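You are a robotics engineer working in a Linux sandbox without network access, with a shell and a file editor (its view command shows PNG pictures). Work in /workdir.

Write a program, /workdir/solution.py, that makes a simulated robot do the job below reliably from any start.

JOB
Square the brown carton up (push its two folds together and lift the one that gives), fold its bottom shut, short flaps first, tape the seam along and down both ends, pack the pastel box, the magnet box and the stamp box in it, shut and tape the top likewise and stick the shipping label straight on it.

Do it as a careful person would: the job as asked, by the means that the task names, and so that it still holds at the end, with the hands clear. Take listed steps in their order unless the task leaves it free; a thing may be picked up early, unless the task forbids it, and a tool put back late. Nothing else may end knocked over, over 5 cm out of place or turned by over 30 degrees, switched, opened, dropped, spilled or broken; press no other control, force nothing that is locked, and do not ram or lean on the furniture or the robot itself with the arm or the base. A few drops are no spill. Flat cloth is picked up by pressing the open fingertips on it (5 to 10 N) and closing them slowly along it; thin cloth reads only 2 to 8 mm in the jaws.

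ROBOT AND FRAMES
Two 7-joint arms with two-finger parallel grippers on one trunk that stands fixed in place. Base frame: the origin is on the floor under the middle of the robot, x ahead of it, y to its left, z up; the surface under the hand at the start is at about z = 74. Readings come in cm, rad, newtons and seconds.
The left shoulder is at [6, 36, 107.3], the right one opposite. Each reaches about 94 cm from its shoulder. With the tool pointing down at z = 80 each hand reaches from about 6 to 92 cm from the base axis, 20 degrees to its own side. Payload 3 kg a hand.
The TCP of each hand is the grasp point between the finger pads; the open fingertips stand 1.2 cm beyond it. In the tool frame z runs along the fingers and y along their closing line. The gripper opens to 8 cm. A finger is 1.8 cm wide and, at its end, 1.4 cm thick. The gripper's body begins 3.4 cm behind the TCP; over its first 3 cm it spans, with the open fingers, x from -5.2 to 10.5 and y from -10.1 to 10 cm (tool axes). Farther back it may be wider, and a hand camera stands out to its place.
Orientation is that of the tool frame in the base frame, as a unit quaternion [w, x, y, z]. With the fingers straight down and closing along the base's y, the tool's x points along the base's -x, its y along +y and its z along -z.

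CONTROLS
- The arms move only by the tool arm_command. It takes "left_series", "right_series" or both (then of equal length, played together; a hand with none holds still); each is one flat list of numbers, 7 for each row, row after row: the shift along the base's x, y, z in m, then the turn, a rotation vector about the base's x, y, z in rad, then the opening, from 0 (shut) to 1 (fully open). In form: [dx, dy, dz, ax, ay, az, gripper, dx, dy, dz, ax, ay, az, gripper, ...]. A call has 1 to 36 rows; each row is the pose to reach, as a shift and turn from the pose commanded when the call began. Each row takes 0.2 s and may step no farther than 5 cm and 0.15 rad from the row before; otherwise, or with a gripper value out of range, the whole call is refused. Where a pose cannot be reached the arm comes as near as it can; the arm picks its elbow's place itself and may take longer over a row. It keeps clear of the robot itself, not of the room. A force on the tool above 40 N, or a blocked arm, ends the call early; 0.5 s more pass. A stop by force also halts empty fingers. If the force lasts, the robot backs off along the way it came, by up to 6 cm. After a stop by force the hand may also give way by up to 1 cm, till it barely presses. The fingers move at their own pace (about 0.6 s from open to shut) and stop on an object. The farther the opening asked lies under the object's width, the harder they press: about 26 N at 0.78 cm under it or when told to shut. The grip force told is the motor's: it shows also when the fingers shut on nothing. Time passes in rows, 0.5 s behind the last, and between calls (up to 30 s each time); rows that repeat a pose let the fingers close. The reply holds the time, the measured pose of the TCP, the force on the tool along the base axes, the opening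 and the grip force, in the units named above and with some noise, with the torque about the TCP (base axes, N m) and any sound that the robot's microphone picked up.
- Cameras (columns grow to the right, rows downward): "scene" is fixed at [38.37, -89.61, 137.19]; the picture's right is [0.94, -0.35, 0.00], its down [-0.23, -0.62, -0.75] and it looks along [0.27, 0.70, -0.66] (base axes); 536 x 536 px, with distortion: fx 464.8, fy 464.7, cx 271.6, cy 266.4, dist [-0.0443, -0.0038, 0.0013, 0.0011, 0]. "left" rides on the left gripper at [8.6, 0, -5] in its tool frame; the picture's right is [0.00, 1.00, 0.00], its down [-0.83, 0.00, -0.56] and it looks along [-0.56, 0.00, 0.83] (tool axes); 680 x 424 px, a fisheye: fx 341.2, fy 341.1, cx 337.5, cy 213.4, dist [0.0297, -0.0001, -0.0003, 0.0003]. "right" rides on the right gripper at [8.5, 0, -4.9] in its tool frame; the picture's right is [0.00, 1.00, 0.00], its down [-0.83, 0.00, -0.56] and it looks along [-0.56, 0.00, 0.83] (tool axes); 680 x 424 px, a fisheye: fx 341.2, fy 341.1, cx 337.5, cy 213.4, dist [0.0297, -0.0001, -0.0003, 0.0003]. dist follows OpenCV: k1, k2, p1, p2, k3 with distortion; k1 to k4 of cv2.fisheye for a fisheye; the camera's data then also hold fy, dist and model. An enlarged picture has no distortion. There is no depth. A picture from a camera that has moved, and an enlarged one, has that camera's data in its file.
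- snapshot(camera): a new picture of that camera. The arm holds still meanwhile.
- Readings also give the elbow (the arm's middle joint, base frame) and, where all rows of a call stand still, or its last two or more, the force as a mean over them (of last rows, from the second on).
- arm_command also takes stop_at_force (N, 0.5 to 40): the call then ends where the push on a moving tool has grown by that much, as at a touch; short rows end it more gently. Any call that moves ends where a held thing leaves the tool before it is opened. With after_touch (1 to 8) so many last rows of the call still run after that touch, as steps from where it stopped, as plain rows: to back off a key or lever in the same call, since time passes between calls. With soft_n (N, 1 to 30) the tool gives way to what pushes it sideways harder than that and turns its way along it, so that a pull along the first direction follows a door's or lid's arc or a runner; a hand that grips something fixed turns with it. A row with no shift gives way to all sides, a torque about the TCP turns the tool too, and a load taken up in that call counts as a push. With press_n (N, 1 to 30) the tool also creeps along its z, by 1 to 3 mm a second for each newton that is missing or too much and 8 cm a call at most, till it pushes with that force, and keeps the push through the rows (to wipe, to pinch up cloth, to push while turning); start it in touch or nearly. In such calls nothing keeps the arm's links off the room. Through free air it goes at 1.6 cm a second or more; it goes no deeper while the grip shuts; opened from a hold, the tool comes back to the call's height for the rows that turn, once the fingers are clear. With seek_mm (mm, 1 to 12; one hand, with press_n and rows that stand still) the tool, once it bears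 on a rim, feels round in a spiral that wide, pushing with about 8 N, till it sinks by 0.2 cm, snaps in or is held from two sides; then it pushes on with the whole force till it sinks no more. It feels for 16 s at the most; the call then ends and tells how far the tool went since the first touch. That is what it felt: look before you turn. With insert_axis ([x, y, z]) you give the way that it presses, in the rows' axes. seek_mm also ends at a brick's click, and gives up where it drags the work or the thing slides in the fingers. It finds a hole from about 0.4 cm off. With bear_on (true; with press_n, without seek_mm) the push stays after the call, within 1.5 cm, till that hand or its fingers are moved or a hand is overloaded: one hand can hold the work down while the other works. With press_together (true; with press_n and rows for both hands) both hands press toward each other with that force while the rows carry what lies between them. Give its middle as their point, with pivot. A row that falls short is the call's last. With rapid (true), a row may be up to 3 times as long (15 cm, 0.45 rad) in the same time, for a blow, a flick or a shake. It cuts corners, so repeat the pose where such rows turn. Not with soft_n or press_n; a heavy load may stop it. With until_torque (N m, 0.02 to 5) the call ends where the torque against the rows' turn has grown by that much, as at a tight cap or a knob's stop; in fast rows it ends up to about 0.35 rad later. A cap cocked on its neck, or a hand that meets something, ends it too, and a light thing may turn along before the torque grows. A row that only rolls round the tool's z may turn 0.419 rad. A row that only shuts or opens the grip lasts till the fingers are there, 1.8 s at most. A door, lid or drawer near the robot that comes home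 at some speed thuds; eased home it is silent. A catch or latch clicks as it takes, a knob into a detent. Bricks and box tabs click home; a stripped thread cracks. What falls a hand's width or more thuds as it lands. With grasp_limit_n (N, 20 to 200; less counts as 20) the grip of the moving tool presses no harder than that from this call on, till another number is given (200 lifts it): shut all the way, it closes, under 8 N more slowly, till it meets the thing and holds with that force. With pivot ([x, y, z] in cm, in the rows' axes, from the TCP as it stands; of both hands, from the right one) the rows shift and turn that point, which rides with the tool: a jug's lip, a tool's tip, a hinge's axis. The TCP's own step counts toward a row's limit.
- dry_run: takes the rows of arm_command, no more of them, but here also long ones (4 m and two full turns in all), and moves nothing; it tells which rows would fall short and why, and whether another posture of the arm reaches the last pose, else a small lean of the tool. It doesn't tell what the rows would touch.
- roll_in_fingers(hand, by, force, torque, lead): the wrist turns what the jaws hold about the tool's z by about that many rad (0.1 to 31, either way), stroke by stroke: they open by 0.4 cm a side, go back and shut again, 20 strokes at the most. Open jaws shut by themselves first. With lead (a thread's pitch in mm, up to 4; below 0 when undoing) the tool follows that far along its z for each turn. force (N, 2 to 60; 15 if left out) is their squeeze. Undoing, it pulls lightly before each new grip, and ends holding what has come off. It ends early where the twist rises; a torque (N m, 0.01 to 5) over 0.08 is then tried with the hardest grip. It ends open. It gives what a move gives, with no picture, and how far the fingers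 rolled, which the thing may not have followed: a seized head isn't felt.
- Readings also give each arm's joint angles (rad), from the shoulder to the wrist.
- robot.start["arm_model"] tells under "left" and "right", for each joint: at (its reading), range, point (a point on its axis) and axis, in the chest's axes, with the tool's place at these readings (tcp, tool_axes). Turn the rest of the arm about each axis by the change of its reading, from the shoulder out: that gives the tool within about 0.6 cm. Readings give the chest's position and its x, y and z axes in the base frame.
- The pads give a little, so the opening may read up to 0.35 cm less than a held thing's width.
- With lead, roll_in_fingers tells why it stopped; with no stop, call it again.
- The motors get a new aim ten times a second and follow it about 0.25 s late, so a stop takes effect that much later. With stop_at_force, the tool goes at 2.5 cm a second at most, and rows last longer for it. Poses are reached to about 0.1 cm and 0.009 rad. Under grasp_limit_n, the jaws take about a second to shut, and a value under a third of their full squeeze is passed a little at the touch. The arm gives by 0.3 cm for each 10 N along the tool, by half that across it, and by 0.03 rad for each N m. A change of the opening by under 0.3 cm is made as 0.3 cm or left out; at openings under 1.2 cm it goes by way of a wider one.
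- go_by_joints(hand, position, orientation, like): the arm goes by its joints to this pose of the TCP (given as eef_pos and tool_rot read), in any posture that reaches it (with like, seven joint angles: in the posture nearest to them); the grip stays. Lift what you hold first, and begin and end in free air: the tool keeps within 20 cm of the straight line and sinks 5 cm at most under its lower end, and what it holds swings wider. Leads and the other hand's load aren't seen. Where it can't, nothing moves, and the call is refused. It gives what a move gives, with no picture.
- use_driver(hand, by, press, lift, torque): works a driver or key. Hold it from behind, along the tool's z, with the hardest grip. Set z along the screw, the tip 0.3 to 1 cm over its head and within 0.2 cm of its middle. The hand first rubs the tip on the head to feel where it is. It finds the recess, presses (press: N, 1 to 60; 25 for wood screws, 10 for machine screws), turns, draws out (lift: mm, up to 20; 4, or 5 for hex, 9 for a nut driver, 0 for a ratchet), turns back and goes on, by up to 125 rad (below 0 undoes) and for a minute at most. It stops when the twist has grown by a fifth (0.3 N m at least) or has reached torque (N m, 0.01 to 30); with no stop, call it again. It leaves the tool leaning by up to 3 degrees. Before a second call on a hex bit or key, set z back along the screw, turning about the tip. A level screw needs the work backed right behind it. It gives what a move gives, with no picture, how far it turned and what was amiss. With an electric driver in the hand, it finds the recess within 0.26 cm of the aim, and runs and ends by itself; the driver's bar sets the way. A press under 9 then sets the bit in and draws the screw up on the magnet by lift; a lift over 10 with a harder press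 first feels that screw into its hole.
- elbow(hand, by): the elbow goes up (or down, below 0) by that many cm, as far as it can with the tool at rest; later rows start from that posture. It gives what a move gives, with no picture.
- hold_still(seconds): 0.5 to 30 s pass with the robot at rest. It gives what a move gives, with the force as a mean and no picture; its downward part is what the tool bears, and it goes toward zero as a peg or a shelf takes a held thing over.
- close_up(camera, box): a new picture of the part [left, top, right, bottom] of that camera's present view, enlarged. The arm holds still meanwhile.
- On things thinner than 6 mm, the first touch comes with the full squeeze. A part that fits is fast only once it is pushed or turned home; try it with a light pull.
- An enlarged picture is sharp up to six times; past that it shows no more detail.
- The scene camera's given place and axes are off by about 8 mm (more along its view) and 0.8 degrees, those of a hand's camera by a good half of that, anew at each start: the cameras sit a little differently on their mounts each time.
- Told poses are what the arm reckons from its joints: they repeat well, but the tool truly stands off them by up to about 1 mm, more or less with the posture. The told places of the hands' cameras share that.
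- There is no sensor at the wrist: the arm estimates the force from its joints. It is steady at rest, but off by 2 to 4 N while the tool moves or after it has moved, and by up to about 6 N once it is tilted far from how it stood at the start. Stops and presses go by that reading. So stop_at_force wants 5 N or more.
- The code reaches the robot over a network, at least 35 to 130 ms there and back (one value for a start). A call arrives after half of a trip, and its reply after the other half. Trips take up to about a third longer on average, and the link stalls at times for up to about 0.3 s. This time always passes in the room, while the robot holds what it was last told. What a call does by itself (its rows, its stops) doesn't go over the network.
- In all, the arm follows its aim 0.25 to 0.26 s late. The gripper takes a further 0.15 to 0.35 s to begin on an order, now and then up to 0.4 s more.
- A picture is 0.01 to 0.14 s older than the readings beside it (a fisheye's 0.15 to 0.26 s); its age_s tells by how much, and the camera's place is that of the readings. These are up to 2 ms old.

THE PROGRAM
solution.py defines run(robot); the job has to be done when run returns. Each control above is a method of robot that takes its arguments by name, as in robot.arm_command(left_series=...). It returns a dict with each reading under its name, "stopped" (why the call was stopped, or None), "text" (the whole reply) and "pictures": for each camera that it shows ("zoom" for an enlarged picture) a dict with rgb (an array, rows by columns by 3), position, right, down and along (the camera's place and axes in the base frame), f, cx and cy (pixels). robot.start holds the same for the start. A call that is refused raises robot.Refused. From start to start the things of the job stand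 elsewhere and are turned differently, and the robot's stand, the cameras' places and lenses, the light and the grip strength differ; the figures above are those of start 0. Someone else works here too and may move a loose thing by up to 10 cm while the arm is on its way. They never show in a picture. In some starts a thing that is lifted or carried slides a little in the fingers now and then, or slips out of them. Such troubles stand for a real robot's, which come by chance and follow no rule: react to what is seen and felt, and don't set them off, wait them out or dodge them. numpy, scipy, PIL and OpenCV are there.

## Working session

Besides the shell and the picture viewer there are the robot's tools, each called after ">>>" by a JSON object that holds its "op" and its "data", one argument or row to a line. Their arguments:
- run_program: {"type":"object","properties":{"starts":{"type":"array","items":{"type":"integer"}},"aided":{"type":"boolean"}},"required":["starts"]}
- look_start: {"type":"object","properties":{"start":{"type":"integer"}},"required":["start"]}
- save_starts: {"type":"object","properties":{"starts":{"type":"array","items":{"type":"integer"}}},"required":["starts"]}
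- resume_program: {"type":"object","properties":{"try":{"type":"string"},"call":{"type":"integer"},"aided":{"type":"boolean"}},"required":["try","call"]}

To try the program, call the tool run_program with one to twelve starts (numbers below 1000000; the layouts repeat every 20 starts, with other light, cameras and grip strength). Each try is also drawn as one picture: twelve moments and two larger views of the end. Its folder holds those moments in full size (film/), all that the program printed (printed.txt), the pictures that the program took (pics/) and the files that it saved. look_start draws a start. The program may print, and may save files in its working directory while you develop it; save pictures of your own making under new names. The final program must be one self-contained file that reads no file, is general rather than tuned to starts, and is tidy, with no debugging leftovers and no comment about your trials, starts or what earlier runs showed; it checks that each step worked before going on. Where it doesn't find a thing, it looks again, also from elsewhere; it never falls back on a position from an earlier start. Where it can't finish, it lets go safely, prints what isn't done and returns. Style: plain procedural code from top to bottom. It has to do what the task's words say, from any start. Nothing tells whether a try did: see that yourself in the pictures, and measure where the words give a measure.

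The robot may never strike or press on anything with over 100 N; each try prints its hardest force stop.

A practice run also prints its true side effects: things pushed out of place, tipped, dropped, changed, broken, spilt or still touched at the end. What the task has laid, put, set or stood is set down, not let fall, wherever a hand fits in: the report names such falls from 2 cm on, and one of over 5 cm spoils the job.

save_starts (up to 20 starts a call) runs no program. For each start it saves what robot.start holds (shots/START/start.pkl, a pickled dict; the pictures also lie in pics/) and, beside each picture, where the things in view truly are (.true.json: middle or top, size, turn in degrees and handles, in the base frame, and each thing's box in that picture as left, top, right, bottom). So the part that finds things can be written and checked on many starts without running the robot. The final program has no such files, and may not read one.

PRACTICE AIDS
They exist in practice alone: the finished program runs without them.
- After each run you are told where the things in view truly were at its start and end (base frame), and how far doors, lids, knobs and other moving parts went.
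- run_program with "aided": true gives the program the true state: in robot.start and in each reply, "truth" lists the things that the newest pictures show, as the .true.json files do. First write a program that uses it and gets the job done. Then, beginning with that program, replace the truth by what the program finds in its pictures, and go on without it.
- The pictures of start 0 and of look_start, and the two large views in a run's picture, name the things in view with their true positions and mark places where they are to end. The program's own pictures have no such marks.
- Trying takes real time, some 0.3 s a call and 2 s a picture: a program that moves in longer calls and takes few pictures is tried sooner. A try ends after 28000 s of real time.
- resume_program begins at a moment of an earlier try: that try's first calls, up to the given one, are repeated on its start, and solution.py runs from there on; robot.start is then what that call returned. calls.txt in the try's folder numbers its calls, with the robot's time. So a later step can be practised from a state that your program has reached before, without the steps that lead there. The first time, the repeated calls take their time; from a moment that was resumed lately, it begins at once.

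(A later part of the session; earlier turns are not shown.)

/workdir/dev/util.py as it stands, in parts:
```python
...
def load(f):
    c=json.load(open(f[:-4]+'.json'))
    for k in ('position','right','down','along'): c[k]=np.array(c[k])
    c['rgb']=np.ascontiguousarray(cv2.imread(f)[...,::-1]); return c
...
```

```bash
cd /workdir; ls; ls dev runs; cat dev/mk.sh; cat dev/lib.py; cat dev/steps.py
```

```text
__pycache__
dev
pics
runs
shots
solution.py
start0
dev:
e1.py
e10.py
e11.py
e12.py
e13.py
e14.py
e15.py
e16.py
e17.py
e18.py
e19.py
e2.py
e3.py
e4.py
e5.py
e6.py
e7.py
e8.py
e9.py
k1.py
k2.py
kin.py
lay.py
lay2.py
lib.py
mk.sh
mont.py
ov.py
steps.py
util.py

runs:
002_start0
003_start0
004_start0
005_start0
006_start0
006_start16
007_start12
008_start12
009_start12
010_start12
011_start12
012_start12
013_start12
014_start12
015_start12
016_start12
017_start12
018_start12
019_start12
020_start12
021_start12
022_start12
023_start12
024_start12
025_start12
026_start12
027_start12
028_start12
#!/bin/bash
cd /workdir/dev; cat lib.py "$@" > ../solution.py; python3 -m py_compile ../solution.py
import numpy as np
import cv2
from scipy.spatial.transform import Rotation as Rot

S = {}
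HANDS = ('left', 'right')
X, Y, Z = np.eye(3)
rad = np.radians
def V(*a): return np.array(a, float)
def unit(v): v = np.asarray(v, float); return v / np.linalg.norm(v)
def rot(axis, deg): return Rot.from_rotvec(unit(axis) * rad(deg)).as_matrix()
def quat_R(q): return Rot.from_quat([q[1], q[2], q[3], q[0]]).as_matrix()
def R_quat(R): q = Rot.from_matrix(R).as_quat(); return [q[3], q[0], q[1], q[2]]
def rotvec(R): return Rot.from_matrix(R).as_rotvec()
def frame(z, x):
    z = unit(z); x = unit(np.asarray(x, float) - z * np.dot(x, z))
    return np.column_stack([x, np.cross(z, x), z])
DOWN = frame(-Z, -X)
def down(yaw): return rot(Z, yaw) @ DOWN

def note(r):
    S['r'] = {**S.get('r', {}), **r}
    return r
def pos(h): return V(*S['r'][h + '_eef_pos'])
def ori(h): return quat_R(S['r'][h + '_tool_rot'])
def force(h): return V(*S['r'][h + '_contact_force'])
def width(h): return S['r'][h + '_gripper_width']
def joints(h): return V(*S['r'][h + '_joint angles'])
def init(robot, grips=None):
    S['robot'] = robot
    note(robot.start)
    S['cmd'] = {h: (pos(h), ori(h)) for h in HANDS}
    S['grip'] = {h: (0.0 if S['r'][h + '_grasp_force'] > 5 else min(8.0, width(h))) for h in HANDS}
    if grips: S['grip'].update(grips)

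def P(h): return S['cmd'][h][0].copy()
def O(h): return S['cmd'][h][1].copy()

def expand(ways, step, turn):
    """ways: {hand: [(p, R, grip)...]} of equal length -> rows of poses."""
    out = {h: [] for h in ways}
    last = {h: (P(h), O(h), S['grip'][h]) for h in ways}
    for i in range(len(next(iter(ways.values())))):
        n = 1
        goal = {}
        for h in ways:
            w = tuple(ways[h][i]) + (None,) * 3
            goal[h] = tuple(last[h][k] if w[k] is None else w[k] for k in range(3))
            n = max(n, int(np.ceil(np.linalg.norm(goal[h][0] - last[h][0]) / step - 1e-6)),
                    int(np.ceil(np.linalg.norm(rotvec(goal[h][1] @ last[h][1].T)) / turn - 1e-6)))
        for h in ways:
            p0, R0, g0 = last[h]; p1, R1, g1 = goal[h]
            a = rotvec(R1 @ R0.T)
            for k in range(1, n + 1):
                t = k / n
                out[h].append((p0 + (p1 - p0) * t, Rot.from_rotvec(a * t).as_matrix() @ R0, g1))
            last[h] = goal[h]
    return out

def series(h, rows):
    p0, R0 = S['cmd'][h]
    return [float(v) for p, R, g in rows for v in (*((p - p0) / 100), *rotvec(R @ R0.T), min(1.0, max(0.0, g / 8.0)))]

def move(left=None, right=None, step=4.0, turn=0.14, **kw):
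    ways = {h: w for h, w in (('left', left), ('right', right)) if w}
    rows = expand(ways, step, turn)
    n = len(next(iter(rows.values())))
    for i in range(0, n, 36):
        part = {h: rows[h][i:i + 36] for h in rows}
        r = note(S['robot'].arm_command(**{h + '_series': series(h, part[h]) for h in part}, **kw))
        for h in part:
            S['grip'][h] = part[h][-1][2]
            S['cmd'][h] = part[h][-1][:2]
            off = np.linalg.norm(pos(h) - P(h))
            if r['stopped'] or 'press_n' in kw or 'soft_n' in kw or off > 2.0:
                S['cmd'][h] = (pos(h), ori(h))
        if S.get('verbose'): print(brief())
        if r['stopped']:
            break
    return r

def go(h, *ways, **kw): return move(**{h: list(ways)}, **kw)
def grip(h, g, **kw): return go(h, (None, None, g), **kw)
def brief():
    r = S['r']
    s = f"t={r['clock']:.1f} "
    for h in HANDS:
        s += f"{h[0].upper()} p={np.round(pos(h),1).tolist()} e={np.round(pos(h)-P(h),1).tolist()} F={np.round(force(h),1).tolist()} w={width(h):.2f} "
    extra = [l for l in r['text'].split('\n') if not l.startswith(('clock', 'left_', 'right_', 'chest'))]
    return s + (f" STOP {r['stopped']}" if r['stopped'] else '') + ' ' + ' | '.join(extra)[:400]
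def snap(cam):
    r = note(S['robot'].snapshot(camera=cam)); return r['pictures'][cam]
def zoom(cam, box):
    r = note(S['robot'].close_up(camera=cam, box=[int(b) for b in box])); return r['pictures']['zoom']
CAM_P = V(8.6, 0, -5); CAM_R = np.column_stack([V(0, 1, 0), unit(V(-0.8277, 0, -0.5611)), unit(V(-0.5611, 0, 0.8277))])
def look_pose(eye, target, up):
    """Tool pose that puts the hand camera at eye, looking at target, picture's up along up."""
    a = unit(V(*target) - V(*eye)); d = -unit(V(*up) - a * np.dot(up, a))
    R = np.column_stack([np.cross(d, a), d, a]) @ CAM_R.T
    return V(*eye) - R @ CAM_P, R
def truth(r=None):
    return {t['name'].replace('brown carton ', ''): t for t in (r or S['r']).get('truth', [])}
def tr(tag=''):
    T = truth(); s = tag + ' '
    if 'brown carton' in T:
        c = T['brown carton']; s += f"C{c['centre']} yaw{c['yaw']} tilt{c['tilt']} "
    for k in sorted(T, key=lambda k: k.split()[1:] + k.split()[:1]):
        if 'now' in T[k]: s += ''.join(w[0] for w in k.split()) + f"={T[k]['now']:.0f} "
    print(s)
def st(h): return f"{h[0].upper()}{np.round(pos(h),2).tolist()} F{np.round(force(h),1).tolist()} " + ('STOP ' if S['r']['stopped'] else '')

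def project(pic, pts):
    d = np.asarray(pts, float) - pic['position']
    x, y, z = d @ pic['right'], d @ pic['down'], d @ pic['along']
    k = pic.get('dist')
    if pic.get('model') == 'fisheye':
        r = np.hypot(x, y) + 1e-9
        t = np.arctan2(r, z); t2 = t * t
        s = t * (1 + t2 * (k[0] + t2 * (k[1] + t2 * (k[2] + t2 * k[3])))) / r
        a, b = x * s, y * s
        bad = t > 1.25
    else:
        bad = z < 1
        z = np.maximum(z, 1)
        a, b = x / z, y / z
        if k is not None:
            r2 = a * a + b * b
            bad = bad | (r2 > 2)
            s = 1 + r2 * (k[0] + r2 * (k[1] + r2 * k[4]))
            a, b = a * s + 2 * k[2] * a * b + k[3] * (r2 + 2 * a * a), b * s + k[2] * (r2 + 2 * b * b) + 2 * k[3] * a * b
    uv = np.stack([pic['cx'] + pic['f'] * a, pic['cy'] + pic.get('fy', pic['f']) * b], -1)
    return np.where(np.asarray(bad)[..., None], -1e4, uv)
def sample(pic, pts):
    uv = project(pic, pts).astype(np.float32)
    return cv2.remap(pic['rgb'], uv[..., 0], uv[..., 1], cv2.INTER_LINEAR)
def plan_view(pic, z, x0, x1, y0, y1, res):
    """rows run from x1 down to x0, columns from y1 to y0"""
    xs = np.arange(x1, x0, -res); ys = np.arange(y1, y0, -res)
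    g = np.stack(np.broadcast_arrays(xs[:, None], ys[None, :], float(z)), -1)
    return sample(pic, g)
def goj(h, p, R, like=None):
    kw = {} if like is None else {'like': [float(v) for v in like]}
    r = note(S['robot'].go_by_joints(hand=h, position=[float(v) for v in p], orientation=[float(v) for v in R_quat(R)], **kw))
    S['cmd'][h] = (pos(h), ori(h)) if r['stopped'] else (V(*p), R)
    return r
def trf(*names):
    T = truth()
    print(' '.join(f"{''.join(w[0] for w in k.split())}:{T[k]['centre']}{T[k].get('now','')}" for k in sorted(T) if any(n in k for n in names)))
def jt(h): return np.round(joints(h),2).tolist()
def msg(): return ' | '.join(l for l in S['r']['text'].split('\n') if not l.startswith(('clock', 'left_', 'right_', 'chest')) and 'joints allow' not in l and 'stops so far' not in l)[:300]
def true_box():
    T = truth()
    us = [V(*t['axis']) if k.split()[0] in ('front', 'back') else np.cross(Z, t['axis']) for k, t in T.items() if k.endswith('flap')]
    u = sum(w * np.sign(w @ us[0]) for w in us)
    u[2] = 0; u = unit(u) * np.sign(u @ S.get('uref', X)); v = np.cross(Z, u)
    pv = {k: V(*t['pivot']) for k, t in T.items() if k.endswith('flap')}
    pv.update({k.replace('brown carton', 'front'): V(*t['centre']) for k, t in T.items() if k in ('brown carton', 'back wall', 'left wall', 'right wall')})
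    L = [p for k, p in pv.items() if k.split()[0] in ('front', 'back')]; E = [p for k, p in pv.items() if k.split()[0] in ('left', 'right')]
    c = u * np.mean([p @ u for p in L]) + v * np.mean([p @ v for p in E])
    return c, u, v
def fl(tag=''):
    T = truth(); s = tag + ' '
    try:
        c, u, v = true_box(); s += f"c{np.round(c,1).tolist()} y{np.degrees(np.arctan2(u[1],u[0])):.0f} th{T['right wall']['now']:.0f} "
    except Exception as e: s += 'nopose '
    for e in ('bottom', 'top'):
        s += e[0] + ':' + ','.join(f"{T[k]['now']:.0f}" if k in T else '?' for k in [f'{w} {e} flap' for w in ('left', 'right', 'front', 'back')]) + ' '
    print(s)
TABLE=74.0
def box_frame():
    snap('scene')
    c,u,v=true_box(); c[2]=TABLE
    return c,np.column_stack([u,v,Z])
def put(B,p,R=None,g=None): return (B[0]+B[1]@V(*p), None if R is None else B[1]@R, g)

def short_flaps(B,rim):
    """rim: height of the long flaps' hinges"""
    ways={}
    for h,s in (('left',1),('right',-1)):
        R=rot(Y,s*10)@down(-90)
        out=R[:,1]*np.sign(R[0,1])*s
        def corner(d,z,k): return put(B,V(s*(11.15-d),2.0,rim-0.4+z)+out*k-R[:,2]*1.2,R,8)
        w=[corner(-2.2,12,5.4),corner(-2.2,5.5,5.4),corner(-0.2,5.5,5.4),corner(1.7,5.2,5.4),corner(3.4,4.2,5.4),corner(4.3,2.4,5.4),
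           corner(3.0,0.2,4),corner(2.7,-1.6,4),corner(2.0,-2.8,4),corner(1.0,-3.3,4),corner(2.6,-2.2,4),corner(3.0,3,4),corner(1,10,4)]
        ways[h]=w
    move(left=ways['left'][:1],right=ways['right'][:1]); fl(st('left')+st('right')+msg())
    for a,b in ((1,3),(3,6),(6,8),(8,10),(10,13)):
        move(left=ways['left'][a:b],right=ways['right'][a:b],step=1.5); fl(f'{b} '+st('left')+st('right')+msg())

def long_flaps(B,rim):
    ways={}
    for h,s in (('left',1),('right',-1)):
        R=rot(X,-s*30)@down(-s*90)
        def tip(a,r,gap=0):
            n=V(0,s*np.cos(rad(a)),np.sin(rad(a)))
            q=V(0,s*7.67,rim)+r*V(0,-s*np.sin(rad(a)),np.cos(rad(a)))+n*(0.18+gap+0.92*abs(R[:,0]@n))
            return put(B,q-R[:,2]*1.2,R,8)
        ways[h]=[tip(0,13,4),tip(0,5.7,2.5)]+[tip(a,5.7-a/100) for a in (0,15,30,45,60,75,90)]+[tip(45,5,3),tip(0,13,4)]
    move(left=ways['left'][:1],right=ways['right'][:1]); fl(st('left')+st('right')+msg())
    for a,b in ((1,5),(5,9),(9,11)):
        move(left=ways['left'][a:b],right=ways['right'][a:b],step=1.5); fl(f'{b} '+st('left')+st('right')+msg())

GRIP_AT=V(-4.6,-1.7,0)
def gun_pose(B,s,z,psi):
    R=rot(Y,-psi)@frame(Y,Z)
    return put(B,V(s,0,z)-R@V(GRIP_AT[0]-14.1,-3.3,0),R,0)
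def tq(h): return f"T{np.round(S['r'][h+'_wrist_torque'],2).tolist()} "
def tp():
    for k,t in truth().items():
        if 'tape' in k or 'gun' in k: print('  ',{a:b for a,b in t.items() if a not in('box','foot_top_z')})
```

```bash
cd /workdir/dev; for f in e2.py e6.py e7.py e11.py e12.py e13.py e19.py; do echo "#### $f"; cat $f; done; cat kin.py; cat util.py
```

```text
#### e2.py
TABLE=74.0
def fold_poses(xc,sB,zB,af,ar,tl,trr,sq):
    A=V(xc,sB+22*np.cos(rad(af)),zB+22*np.sin(rad(af))); C=V(xc,sB-15*np.cos(rad(ar)),zB+15*np.sin(rad(ar)))
    th=af+ar; u=unit(A-C)
    bis=V(0,np.cos(rad((af-ar)/2)),np.sin(rad((af-ar)/2)))
    out=0.35*np.sin(rad(th/2))
    RL=rot(X,-tl)@down(-90); RR=rot(X,trr)@down(90)
    pl=A+bis*out-u*sq-RL@V(-0.92,0,0.9); pr=C-bis*out+u*sq-RR@V(-0.92,0,0.55)
    return (pl,RL),(pr,RR)
def run(robot):
    init(robot)
    sB=(P('left')[1]+P('right')[1])/2-3.5; xc=45
    steps=[(3,0,0,0,0.6,0.1),(6,0,0,0,0.6,0.15),(13,0,0,0,0.6,0.15),(18,6,0,0,0.3,0.1),(24,16,0,0,0.2,0.2),(32,28,0,5,0.2,0.2),(45,45,5,12,0.15,0.2),(54,54,9,16,0.15,0.2),(62.5,62.5,14,20,0.15,0.2),(50,58,11,16,0.15,0.0),(36,54,11,12,0.15,0.0),(22,54,13,10,0.15,0.0),(10,56,15,8,0.15,0.0),(2,58,15,8,0.15,0.1)]
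    L,Rr=zip(*[fold_poses(xc,sB,TABLE+0.35+up,af,ar,tl,trr,sq) for af,ar,tl,trr,sq,up in steps])
    move(left=L[:9],right=Rr[:9],step=1.0); tr(st('left')+st('right'))
    for l,r in zip(L[9:],Rr[9:]):
        move(left=[l],right=[r],step=1.0); tr(st('left')+st('right'))
    move(left=[(P('left')+V(0,1.5,0.5),),(P('left')+V(0,6,20),)],right=[(P('right')+V(0,-5,-2),),(P('right')+V(0,-12,12),)],step=2); snap('scene'); tr(); trf('back','front')
#### e6.py
TABLE=74.0
def run(robot):
    init(robot)
    a=30; z=V(np.cos(rad(a)),-np.sin(rad(a)),0); R=frame(z,Y)
    g=V(32.65+1.2,-20.0,87.9)
    move(left=[(V(32,-12,100),down(-60),3),(g-6*z,R,3),(g,R,3)],right=[(V(40,-50,110),down(90),3),(None,),(None,)]); print(st('left'),jt('left'),msg())
    grip('left',0); tr(st('left')+str(width('left')))
    xc,yc=50,-24
    th=62.5
    def gl(th): return V(xc+(15*np.sin(rad(th))+0.35)/2,yc+8-7.5*np.cos(rad(th)),TABLE+24.1)
    def gr(th): return V(xc-(15*np.sin(rad(th))+0.35)/2,yc-8+7.5*np.cos(rad(th)),TABLE+24.1)
    W=[]
    for f in range(15,91,15):
        p=g+(gl(th)-g)*f/90; p[2]=TABLE+24.1*np.sin(rad(f))+13.9*np.cos(rad(f))+2
        W.append((p,rot(Y,f)@R))
    go('left',*W,step=3); tr(st('left')); trf('wall')
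    go('left',(gl(th)+Z*0.1,),step=1); snap('scene'); tr(st('left')); trf('wall','front bottom')
    RR=rot(X,25)@down(90)
    go('right',(gr(th)-RR[:,2]*6,RR,4),(gr(th),RR,4)); print(st('right'),jt('right'),msg())
    grip('right',0); tr(st('right')+str(width('right')))
    for t in [90,120,140,160]:
        ts=np.linspace(th,t,5)[1:]; th=t
        move(left=[(gl(k)+Z*.4,) for k in ts],right=[(gr(k)+Z*.4,) for k in ts],step=2); tr(f"{t} "+st('left')+st('right'))
    snap('scene')
    ts=np.linspace(160,88,9)[1:]
    move(left=[(gl(k)+Z*.2,) for k in ts],right=[(gr(k)+Z*.2,) for k in ts],step=2); tr(f"{t} "+st('left')+st('right'))
    move(left=[(None,None,3)],right=[(None,None,3)])
    move(left=[(P('left')-O('left')[:,2]*8,)],right=[(P('right')-O('right')[:,2]*8,)]); snap('scene'); tr(); trf('wall')
#### e7.py
TABLE=74.0
def run(robot):
    init(robot)
    a=30; z=V(np.cos(rad(a)),-np.sin(rad(a)),0); R=frame(z,Y)
    g=V(32.65+1.2,-20.0,87.9)
    xc,yc=50,-24
    th=65
    def gl(th): return V(xc+(15*np.sin(rad(th))+0.35)/2,yc+8-7.5*np.cos(rad(th)),TABLE+24.1)
    def gr(th): return V(xc-(15*np.sin(rad(th))+0.35)/2,yc-8+7.5*np.cos(rad(th)),TABLE+24.1)
    RR=rot(X,25)@down(90)
    go('right',(gr(67.7)-RR[:,2]*6,RR,4),(gr(67.7),RR,4)); print(st('right'),jt('right'),msg())
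    grip('right',0); tr(st('right')+str(width('right')))
    for t in [90,120,140,160]:
        ts=np.linspace(th,t,5)[1:]; th=t
        move(left=[(gl(k)+Z*.4,) for k in ts],right=[(gr(k)+Z*.4,) for k in ts],step=2); tr(f"{t} "+st('left')+st('right'))
    snap('scene')
    ts=np.linspace(160,88,9)[1:]
    move(left=[(gl(k)+Z*.2,) for k in ts],right=[(gr(k)+Z*.2,) for k in ts],step=2); tr(f"{t} "+st('left')+st('right'))
    move(left=[(None,None,3)],right=[(None,None,3)])
    move(left=[(P('left')-O('left')[:,2]*8,)],right=[(P('right')-O('right')[:,2]*8,)]); snap('scene'); tr(); trf('wall')
#### e11.py
def run(robot):
    init(robot,{'left':0,'right':0})
    c0=V(50,-24.2,0); c1=V(45,-23,0)
    W={h:[(P(h)+Z*1,)]+[(c0+(c1-c0)*f/60+rot(Z,-f)@(P(h)-c0)+Z*1,rot(Z,-f)@O(h)) for f in range(10,61,10)] for h in HANDS}
    for h in HANDS: W[h].append((W[h][-1][0]-Z*1.1,))
    move(**W,step=2); print(st('left'),st('right'),msg())
    move(left=[(None,None,3)],right=[(None,None,3)])
    move(**{h:[(P(h)-O(h)[:,2]*8,)] for h in HANDS})
    B=box_frame(); fl('yawed')
    short_flaps(B,17.7)
    B=box_frame(); fl('short')
    long_flaps(B,17.7)
    c=V(47.9,-60.6,76.9); G=rot(Z,10)
    g=c+G@GRIP_AT
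    go('right',(g+Z*15,down(10),6),(g,)); grip('right',0); snap('right'); tp()
    go('right',(g+Z*28,))
    B=box_frame(); fl('long')
    RH=rot(Z,45)@rot(X,-30)@down(-90)
    def hold(z): return put(B,V(-5,0,z+0.46)-RH[:,2]*1.2,RH,8)
    go('left',hold(26),hold(18.6),step=2); fl(st('left')+msg())
    go('left',hold(17.0),step=0.5,stop_at_force=12); fl(st('left')+msg())
    go('right',gun_pose(B,16,24,-5),gun_pose(B,14.5,13,-5)); fl(st('right')+tq('right')+msg()); snap('scene'); snap('right'); tp()
#### e12.py
def side(B,s,z,gap):
    R=rot(X,-s*55)@down(-s*90)
    return put(B,V(0,s*(7.85+gap+0.92*abs(R[1,0])),z)-R[:,2]*1.2,R,8)
def run(robot):
    init(robot,{'left':8,'right':8})
    B=box_frame(); fl()
    move(left=[side(B,1,22,5),side(B,1,14.5,2)],right=[side(B,-1,22,5),side(B,-1,14.5,2)]); fl(st('left')+st('right')+msg())
    move(left=[side(B,1,14.5,-0.3)],right=[side(B,-1,14.5,-0.3)],step=0.5); fl(st('left')+st('right')+msg())
    Bs=[(B[0]+(V(50,-20,74)-B[0])*f+Z*z,rot(Z,22*f)@B[1]) for f,z in ((0,1),(0.5,1),(1,1),(1,0))]
    move(left=[side(b,1,14.5,-0.3) for b in Bs],right=[side(b,-1,14.5,-0.3) for b in Bs],step=1); fl(st('left')+st('right')+msg())
    B=Bs[-1]
    move(left=[side(B,1,14.5,3),side(B,1,28,7)],right=[side(B,-1,14.5,3),side(B,-1,28,7)]); fl(st('left')+st('right')+msg())
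    c=V(47.9,-60.6,76.9); G=rot(Z,10)
    g=c+G@GRIP_AT
    go('right',(g+Z*22,down(10),6),(g,)); grip('right',0); snap('right'); tp(); print(msg(),st('right'),width('right'))
    go('right',(g+Z*28,))
    B=box_frame(); fl('long')
    RH=rot(Z,45)@rot(X,-30)@down(-90)
    def hold(z): return put(B,V(-5,0,z+0.46)-RH[:,2]*1.2,RH,8)
    go('left',hold(26),hold(18.6),step=2); fl(st('left')+msg())
    go('left',hold(17.0),step=0.5,stop_at_force=12); fl(st('left')+msg())
    go('right',gun_pose(B,16,24,5),gun_pose(B,14.5,13,5)); fl(st('right')+tq('right')+msg()); snap('scene'); snap('right'); tp()
    for s in (13.2,12.6,12.2,11.8):
        go('right',gun_pose(B,s,13,5),step=0.5); fl(f'{s} '+st('right')+tq('right')+f"{width('right')} "+msg())
    tp(); snap('right')
#### e13.py
def gun_err(B):
    t=truth().get('red tape gun')
    if not t: return ''
    d=V(*t['centre'])-V(*t['handles'][0]); d=O('right').T@d; h=ori('right').T@(V(*t['handles'][0])-pos('right'))
    d=ori('right').T@(V(*t['centre'])-V(*t['handles'][0]))
    return f"gun z{np.degrees(np.arctan2(d[1],-d[0]))-10.9:.0f} y{np.degrees(np.arctan2(d[2],-d[0])):.0f} h{np.round(h,1).tolist()} "
def run(robot):
    init(robot,{'left':8,'right':8})
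    c=V(47.9,-60.6,76.9); G=rot(Z,10)
    g=c+G@GRIP_AT
    go('right',(g+Z*22,down(10),6),(g,),grasp_limit_n=200); grip('right',0); snap('right'); print(S['r']['right_grasp_force'])
    go('right',(g+Z*3,),step=0.7); go('right',(g+Z*28,),step=2)
    B=box_frame(); fl('long'); print(gun_err(B),tq('right'))
    RH=rot(Z,45)@rot(X,-30)@down(-90)
    def hold(z): return put(B,V(-5,0,z+0.46)-RH[:,2]*1.2,RH,8)
    go('left',hold(26),hold(18.6),step=2)
    go('left',hold(17.2),step=0.5); fl(st('left')+msg())
    go('right',gun_pose(B,16,24,5),gun_pose(B,14.5,13,5),step=2.5,turn=0.1); print(st('right')+tq('right')+gun_err(B))
    def run_to(*a):
        go('right',*[gun_pose(B,*w) for w in a],step=0.8,turn=0.06); print(a[-1],f"F{np.round(B[1].T@force('right'),1).tolist()} T{np.round(B[1].T@V(*S['r']['right_wrist_torque']),2).tolist()} w{width('right')} "+gun_err(B)+msg()[:60])
    run_to((12.6,13,5)); run_to((11.6,13,5)); run_to((11.6,17,5)); snap('scene'); print(list(truth()))
    run_to((11.5,18.5,5),(10.8,18.9,5),(9,18.9,10)); run_to((4,18.9,15)); snap('scene'); fl()
    RS=rot(X,-45)@down(-90)
    def side(z): return put(B,V(2,6,z+0.65)-RS[:,2]*1.2,RS,8)
    go('left',hold(22),side(23),side(18.6),step=2); fl(); go('left',side(17.2),step=0.5); fl(st('left')+msg())
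    run_to((-4,18.9,20)); run_to((-10.5,18.9,30)); run_to((-11.6,18.8,45),(-12.3,17.8,55)); run_to((-12.2,13,55)); snap('scene')
    run_to((-12.2,13,42)); run_to((-12.6,13,33)); run_to((-13,12,25)); snap('scene'); tp()
    run_to((-17,12,25)); snap('scene')
    go('left',side(28)); snap('left'); fl(); print(list(truth()))
#### e19.py
def run(robot):
    init(robot,{'left':8,'right':0})
    B=(V(48.55,-20.55,74),rot(Z,20))
    def run_to(*a,step=0.8,turn=0.06,q=False):
        go('right',*[gun_pose(B,*w) for w in a],step=step,turn=turn)
        F=B[1].T@force('right')
        if not q or 'snap' in msg(): print(' ',a[-1],f"F{F[0]:.0f},{F[2]:.0f}",msg()[:30],end=';')
        return 'snap' in msg()
    def lay(first=False):
        if not first: run_to((-20,16.4,40),(-14,16.4,58),step=2,turn=0.12,q=True); run_to((-12.5,16.4,58),q=True)
        run_to((-12.5,13.4,58)); run_to((-13.3,13.4,58),q=True)
    def fallback():
        if run_to((-17,12,50),(-27,12,15),step=2,turn=0.12): return
        for p in (0,-10,-20,-30,-40):
            if run_to((-27,12,p)): return
        for s in (-27.7,-28.4,-31):
            if run_to((s,12,-40)): return
    print('T1',end=''); lay(True); run_to((-13.2,13.4,46),q=True)
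    if not run_to((-13.2,8.6,46),step=2.5): fallback()
    print('\nT2',end=''); lay(); run_to((-13.4,13.4,35),q=True)
    if not run_to((-13.4,10.6,35),step=1.5): fallback()
    print('\nT3',end=''); lay(); run_to((-13.8,13.4,22),q=True)
    if not (run_to((-13.8,12.7,22)) or run_to((-13.8,12.2,22)) or run_to((-13.8,11.7,22))): fallback()
    print('\nT4',end=''); lay(); fallback()
    print('\nT5',end=''); lay(); run_to((-13.3,9,58),q=True)
    if not (run_to((-13.3,9,44)) or run_to((-13.3,7.5,44),step=2)): fallback()
    fl()
from lib import *
import pickle
AM=pickle.load(open('/workdir/shots/0/start.pkl','rb'))['arm_model']
CH=V(0,0,107.3)
def _r(a,t):
    K=np.array([[0,-a[2],a[1]],[a[2],0,-a[0]],[-a[1],a[0],0]]); return np.eye(3)+np.sin(t)*K+(1-np.cos(t))*K@K
MD={h:dict(at=V(*AM[h]['at']),pt=np.array(AM[h]['point'])+CH,ax=np.array([unit(a) for a in AM[h]['axis']]),tcp=V(*AM[h]['tcp'])+CH,R=np.array(AM[h]['tool_axes']).T,rng=np.array(AM[h]['range'])) for h in HANDS}
def fk(h,q):
    m=MD[h]; R=np.eye(3); t=np.zeros(3); pts=[]; axs=[]
    for i in range(7):
        pts.append(R@m['pt'][i]+t); axs.append(R@m['ax'][i])
        Ri=_r(m['ax'][i],q[i]-m['at'][i]); t=R@(m['pt'][i]-Ri@m['pt'][i])+t; R=R@Ri
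    return R@m['tcp']+t,R@m['R'],np.array(pts),np.array(axs)
def ik(h,p,R,q0,it=60,null=0.05):
    q=V(*q0); rng=MD[h]['rng']; mid=rng.mean(1); half=(rng[:,1]-rng[:,0])/2
    for k in range(it):
        pp,RR,pts,axs=fk(h,q)
        e=np.r_[(p-pp)/30,rotvec(R@RR.T)]
        J=np.vstack([np.cross(axs,pp-pts).T/30,axs.T])
        Ji=J.T@np.linalg.inv(J@J.T+1e-3*np.eye(6))
        g=-((q-mid)/half)**5
        d=Ji@e+(np.eye(7)-np.linalg.pinv(J)@J)@g*(null if k<it-8 else 0)
        n=np.abs(d).max()
        q=np.clip(q+d*min(1,0.3/max(n,1e-9)),rng[:,0],rng[:,1])
        if n<1e-4: break
    pp,RR,pts,axs=fk(h,q)
    return q,np.linalg.norm(p-pp)+30*np.linalg.norm(rotvec(R@RR.T))
HOME={'left':V(0.6,0.4,0.1,1.7,0,1.0,0.6),'right':V(0.1,0.1,0,2.1,0,1.0,0.1)}
def follow(h,poses,q0=None,show=True):
    q=HOME[h] if q0 is None else q0; res=[]
    p0,R0,_,_=fk(h,q)
    for w in poses:
        p,R=w[0],w[1]
        a=rotvec(R@R0.T); n=int(max(1,np.linalg.norm(p-p0)/4,np.linalg.norm(a)/0.15)); worst=0; mm=9
        for k in range(1,n+1):
            q,e=ik(h,p0+(p-p0)*k/n,Rot.from_rotvec(a*k/n).as_matrix()@R0,q,it=20); worst=max(worst,e)
            rng=MD[h]['rng']; mm=min(mm,np.minimum(q-rng[:,0],rng[:,1]-q).min())
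        _,_,pts,_=fk(h,q)
        if show: print(h[0],np.round(p,0),'q',np.round(q,2),f'err {worst:.1f} margin {mm:.2f} wrist',np.round(pts[4],0),'elbow',np.round(pts[3],0))
        res.append((q,worst,mm,pts)); p0,R0=p,R
    return res
from lib import *
import json,glob
def load(f):
    c=json.load(open(f[:-4]+'.json'))
    for k in ('position','right','down','along'): c[k]=np.array(c[k])
    c['rgb']=np.ascontiguousarray(cv2.imread(f)[...,::-1]); return c
def save(im,f='/workdir/pics/m.png'): cv2.imwrite(f,np.ascontiguousarray(im[...,::-1]))
def rect(pic,o,a,b,ra,rb,res,grid=1):
    """columns along a, rows along -b"""
    A=np.arange(ra[0],ra[1],res); B=np.arange(rb[1],rb[0],-res)
    im=np.ascontiguousarray(sample(pic,o+A[None,:,None]*a+B[:,None,None]*b))
    if grid:
        for u in range(int(np.ceil(ra[0])),int(ra[1])+1,grid):
            for v in range(int(np.ceil(rb[0])),int(rb[1])+1,grid):
                big=(u%5==0 and v%5==0)
                cv2.circle(im,(int(round((u-ra[0])/res)),int(round((rb[1]-v)/res))),2 if big else 1,(255,0,255) if big else (0,0,255),-1)
                if big: cv2.putText(im,f'{u},{v}',(int((u-ra[0])/res)+3,int((rb[1]-v)/res)-3),0,0.35,(0,255,0),1)
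    return im
```

View /workdir/start0/pics/000_scene.png

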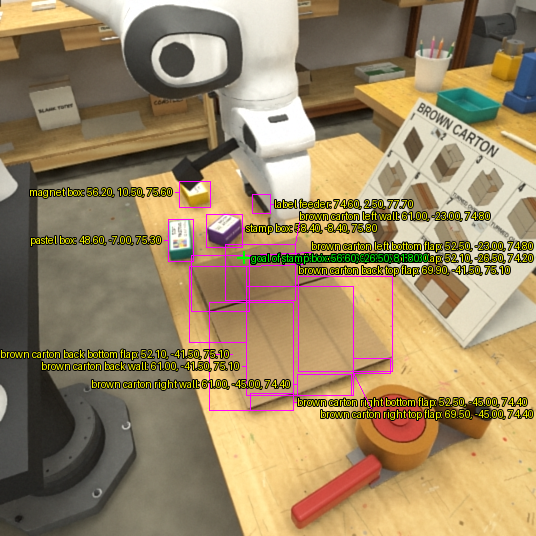

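```bash
cd /workdir; cat dev/lay2.py; ls shots/0 shots/0/pics; cat shots/0/pics/000_scene.true.json | python3 -c "
import json,sys
d=json.load(sys.stdin)
for t in (d if isinstance(d,list) else d['things']): print(t)
"; nproc; free -g; cat dev/e1.py
```

```text
from util import *
import pickle
ims=[]
for s in range(20):
    st_=pickle.load(open(f'/workdir/shots/{s}/start.pkl','rb'))
    acc=np.zeros((250,300,3)); 
    for cam in ('scene','left','right'):
        p=st_['pictures'][cam]
        im=plan_view(p,74,10,110,-80,40,0.4).astype(float)
        ok=(im.sum(2)>0)
        wood=(im[...,0]>im[...,2]*1.25)&(im[...,0]>80)
        cur=(acc[...,0]>acc[...,2]*1.25)&(acc[...,0]>80)
        m=ok&((acc.sum(2)==0)|(wood&~cur)|(wood&(cam!='scene')))
        acc[m]=im[m]
    im=np.ascontiguousarray(acc.astype(np.uint8))
    for x in range(20,110,10): cv2.line(im,(0,int((110-x)/0.4)),(8,int((110-x)/0.4)),(0,0,255),1); cv2.putText(im,str(x),(10,int((110-x)/0.4)+3),0,0.3,(0,0,255),1)
    for y in range(-60,40,20): cv2.putText(im,str(y),(int((40-y)/0.4)-6,245),0,0.3,(0,255,255),1)
    cv2.putText(im,str(s),(270,15),0,0.5,(0,255,0),2)
    ims.append(im)
save(np.vstack([np.hstack(ims[i:i+5]) for i in range(0,20,5)]))
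shots/0:
pics
start.pkl

shots/0/pics:
000_left.json
000_left.png
000_left.true.json
000_right.json
000_right.png
000_right.true.json
000_scene.json
000_scene.png
000_scene.true.json
{'name': 'brown carton', 'centre': [61.0, -26.5, 74.2], 'size': [22.0, 10.1, 0.4], 'yaw': -90.0, 'tilt': 0, 'foot_top_z': [74.0, 74.3]}
{'name': 'pastel box', 'centre': [48.6, -7.0, 75.3], 'size': [11.0, 4.8, 2.6], 'yaw': 79.0, 'tilt': 0, 'foot_top_z': [74.0, 76.6], 'box': [168, 219, 193, 261]}
{'name': 'brown carton inside', 'top': [56.6, -26.5, 81.8], 'size': [20.8, 13.8], 'yaw': -90.0}
{'name': 'magnet box', 'centre': [56.2, 10.5, 75.6], 'size': [8.2, 5.0, 3.2], 'yaw': -86.0, 'tilt': 0, 'foot_top_z': [74.0, 77.2], 'box': [179, 181, 210, 207]}
{'name': 'stamp box', 'centre': [58.4, -8.4, 75.8], 'size': [6.6, 4.6, 3.6], 'yaw': 36.0, 'tilt': 0, 'foot_top_z': [74.0, 77.6], 'box': [206, 214, 242, 247]}
{'name': 'shipping label', 'centre': [72.0, 2.5, 81.5], 'size': [7.6, 11.4, 0.0], 'yaw': -90.0, 'tilt': 0, 'foot_top_z': [81.4, 81.6]}
{'name': 'label feeder', 'centre': [74.6, 2.5, 77.7], 'size': [12.0, 11.8, 7.5], 'yaw': -90.0, 'tilt': 0, 'foot_top_z': [74.0, 81.5], 'box': [252, 194, 270, 213]}
{'name': 'brown carton back bottom flap', 'centre': [52.1, -41.5, 75.1], 'handles': [[49.2, -45.0, 75.1]], 'moves': 'turns', 'axis': [0.0, -1.0, 0.0], 'pivot': [56.0, -41.5, 75.1], 'now': 0.0, 'shut_open': [90.0, 0.0], 'box': [209, 302, 293, 410]}
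{'name': 'brown carton back wall', 'centre': [61.0, -41.5, 75.1], 'moves': 'turns', 'axis': [-1.0, 0.0, 0.0], 'pivot': [61.0, -52.5, 74.9], 'now': 178.0, 'shut_open': [90.0, 0.0], 'box': [246, 286, 353, 395]}
{'name': 'brown carton right bottom flap', 'centre': [52.5, -45.0, 74.4], 'handles': [[49.5, -42.6, 74.4]], 'moves': 'turns', 'axis': [0.0, 1.0, -0.03], 'pivot': [56.3, -45.0, 74.4], 'now': -0.0, 'shut_open': [90.0, 0.0], 'box': [250, 393, 293, 410]}
{'name': 'brown carton right wall', 'centre': [61.0, -45.0, 74.4], 'moves': 'turns', 'axis': [-1.0, 0.0, 0.0], 'pivot': [61.0, -37.5, 74.3], 'now': 2.0, 'shut_open': [90.0, 0.0], 'box': [297, 374, 351, 395]}
{'name': 'brown carton back top flap', 'centre': [69.9, -41.5, 75.1], 'handles': [[72.9, -41.5, 75.1]], 'moves': 'turns', 'axis': [0.0, 1.0, 0.0], 'pivot': [66.1, -41.5, 75.1], 'now': 0.0, 'shut_open': [90.0, 0.0], 'box': [298, 276, 392, 371]}
{'name': 'brown carton right top flap', 'centre': [69.5, -45.0, 74.4], 'handles': [[72.5, -45.0, 74.4]], 'moves': 'turns', 'axis': [0.0, -1.0, 0.03], 'pivot': [65.7, -45.0, 74.4], 'now': -0.0, 'shut_open': [90.0, 0.0], 'box': [353, 358, 390, 373]}
{'name': 'brown carton front bottom flap', 'centre': [52.1, -26.5, 74.2], 'handles': [[49.1, -22.9, 74.2]], 'moves': 'turns', 'axis': [0.0, 1.0, 0.0], 'pivot': [55.9, -26.5, 74.2], 'now': 0.0, 'shut_open': [90.0, 0.0], 'box': [189, 266, 246, 342]}
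{'name': 'brown carton left bottom flap', 'centre': [52.5, -23.0, 74.8], 'handles': [[49.5, -25.4, 74.9]], 'moves': 'turns', 'axis': [0.0, -1.0, 0.03], 'pivot': [56.3, -23.0, 74.8], 'now': 0.0, 'shut_open': [90.0, 0.0], 'box': [191, 255, 249, 311]}
{'name': 'brown carton left wall', 'centre': [61.0, -23.0, 74.8], 'moves': 'turns', 'axis': [-1.0, 0.0, 0.0], 'pivot': [61.0, -30.5, 74.9], 'now': 2.0, 'shut_open': [90.0, 0.0], 'box': [225, 244, 295, 300]}
2
               total        used        free      shared  buff/cache   available
Mem:               3           0           3           0           0           3
Swap:              0           0           0
def run(robot):
    init(robot); S['verbose']=True
    r=go('right',look_pose((62,-38,106),(88,-38,86),-X*0+(-Z)*0+V(-1,0,-0.2)))
    print(r['text']); print(list(r.keys()), list(r['pictures'].keys()))
    zoom('right',[150,30,530,330])
    go('right',(V(56,-41,103),DOWN))
    go('right',look_pose((61,-62,102),(61,-62,76),-X))
    zoom('right',[137,13,537,413])
    go('right',look_pose((72,-60,93),(72,-60,76),-X))
    zoom('right',[237,113,437,313])
    go('right',look_pose((68,-45,90),(72,-60,77),-X))
    zoom('right',[237,113,437,313])
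    print(truth().get('red tape gun'))
    go('right',(V(56,-41,103),DOWN))
    go('right',look_pose((32,-34,86),(52,-34,75),-Z))
    zoom('right',[137,13,537,413])
    zoom('scene',[170,130,330,290])
```

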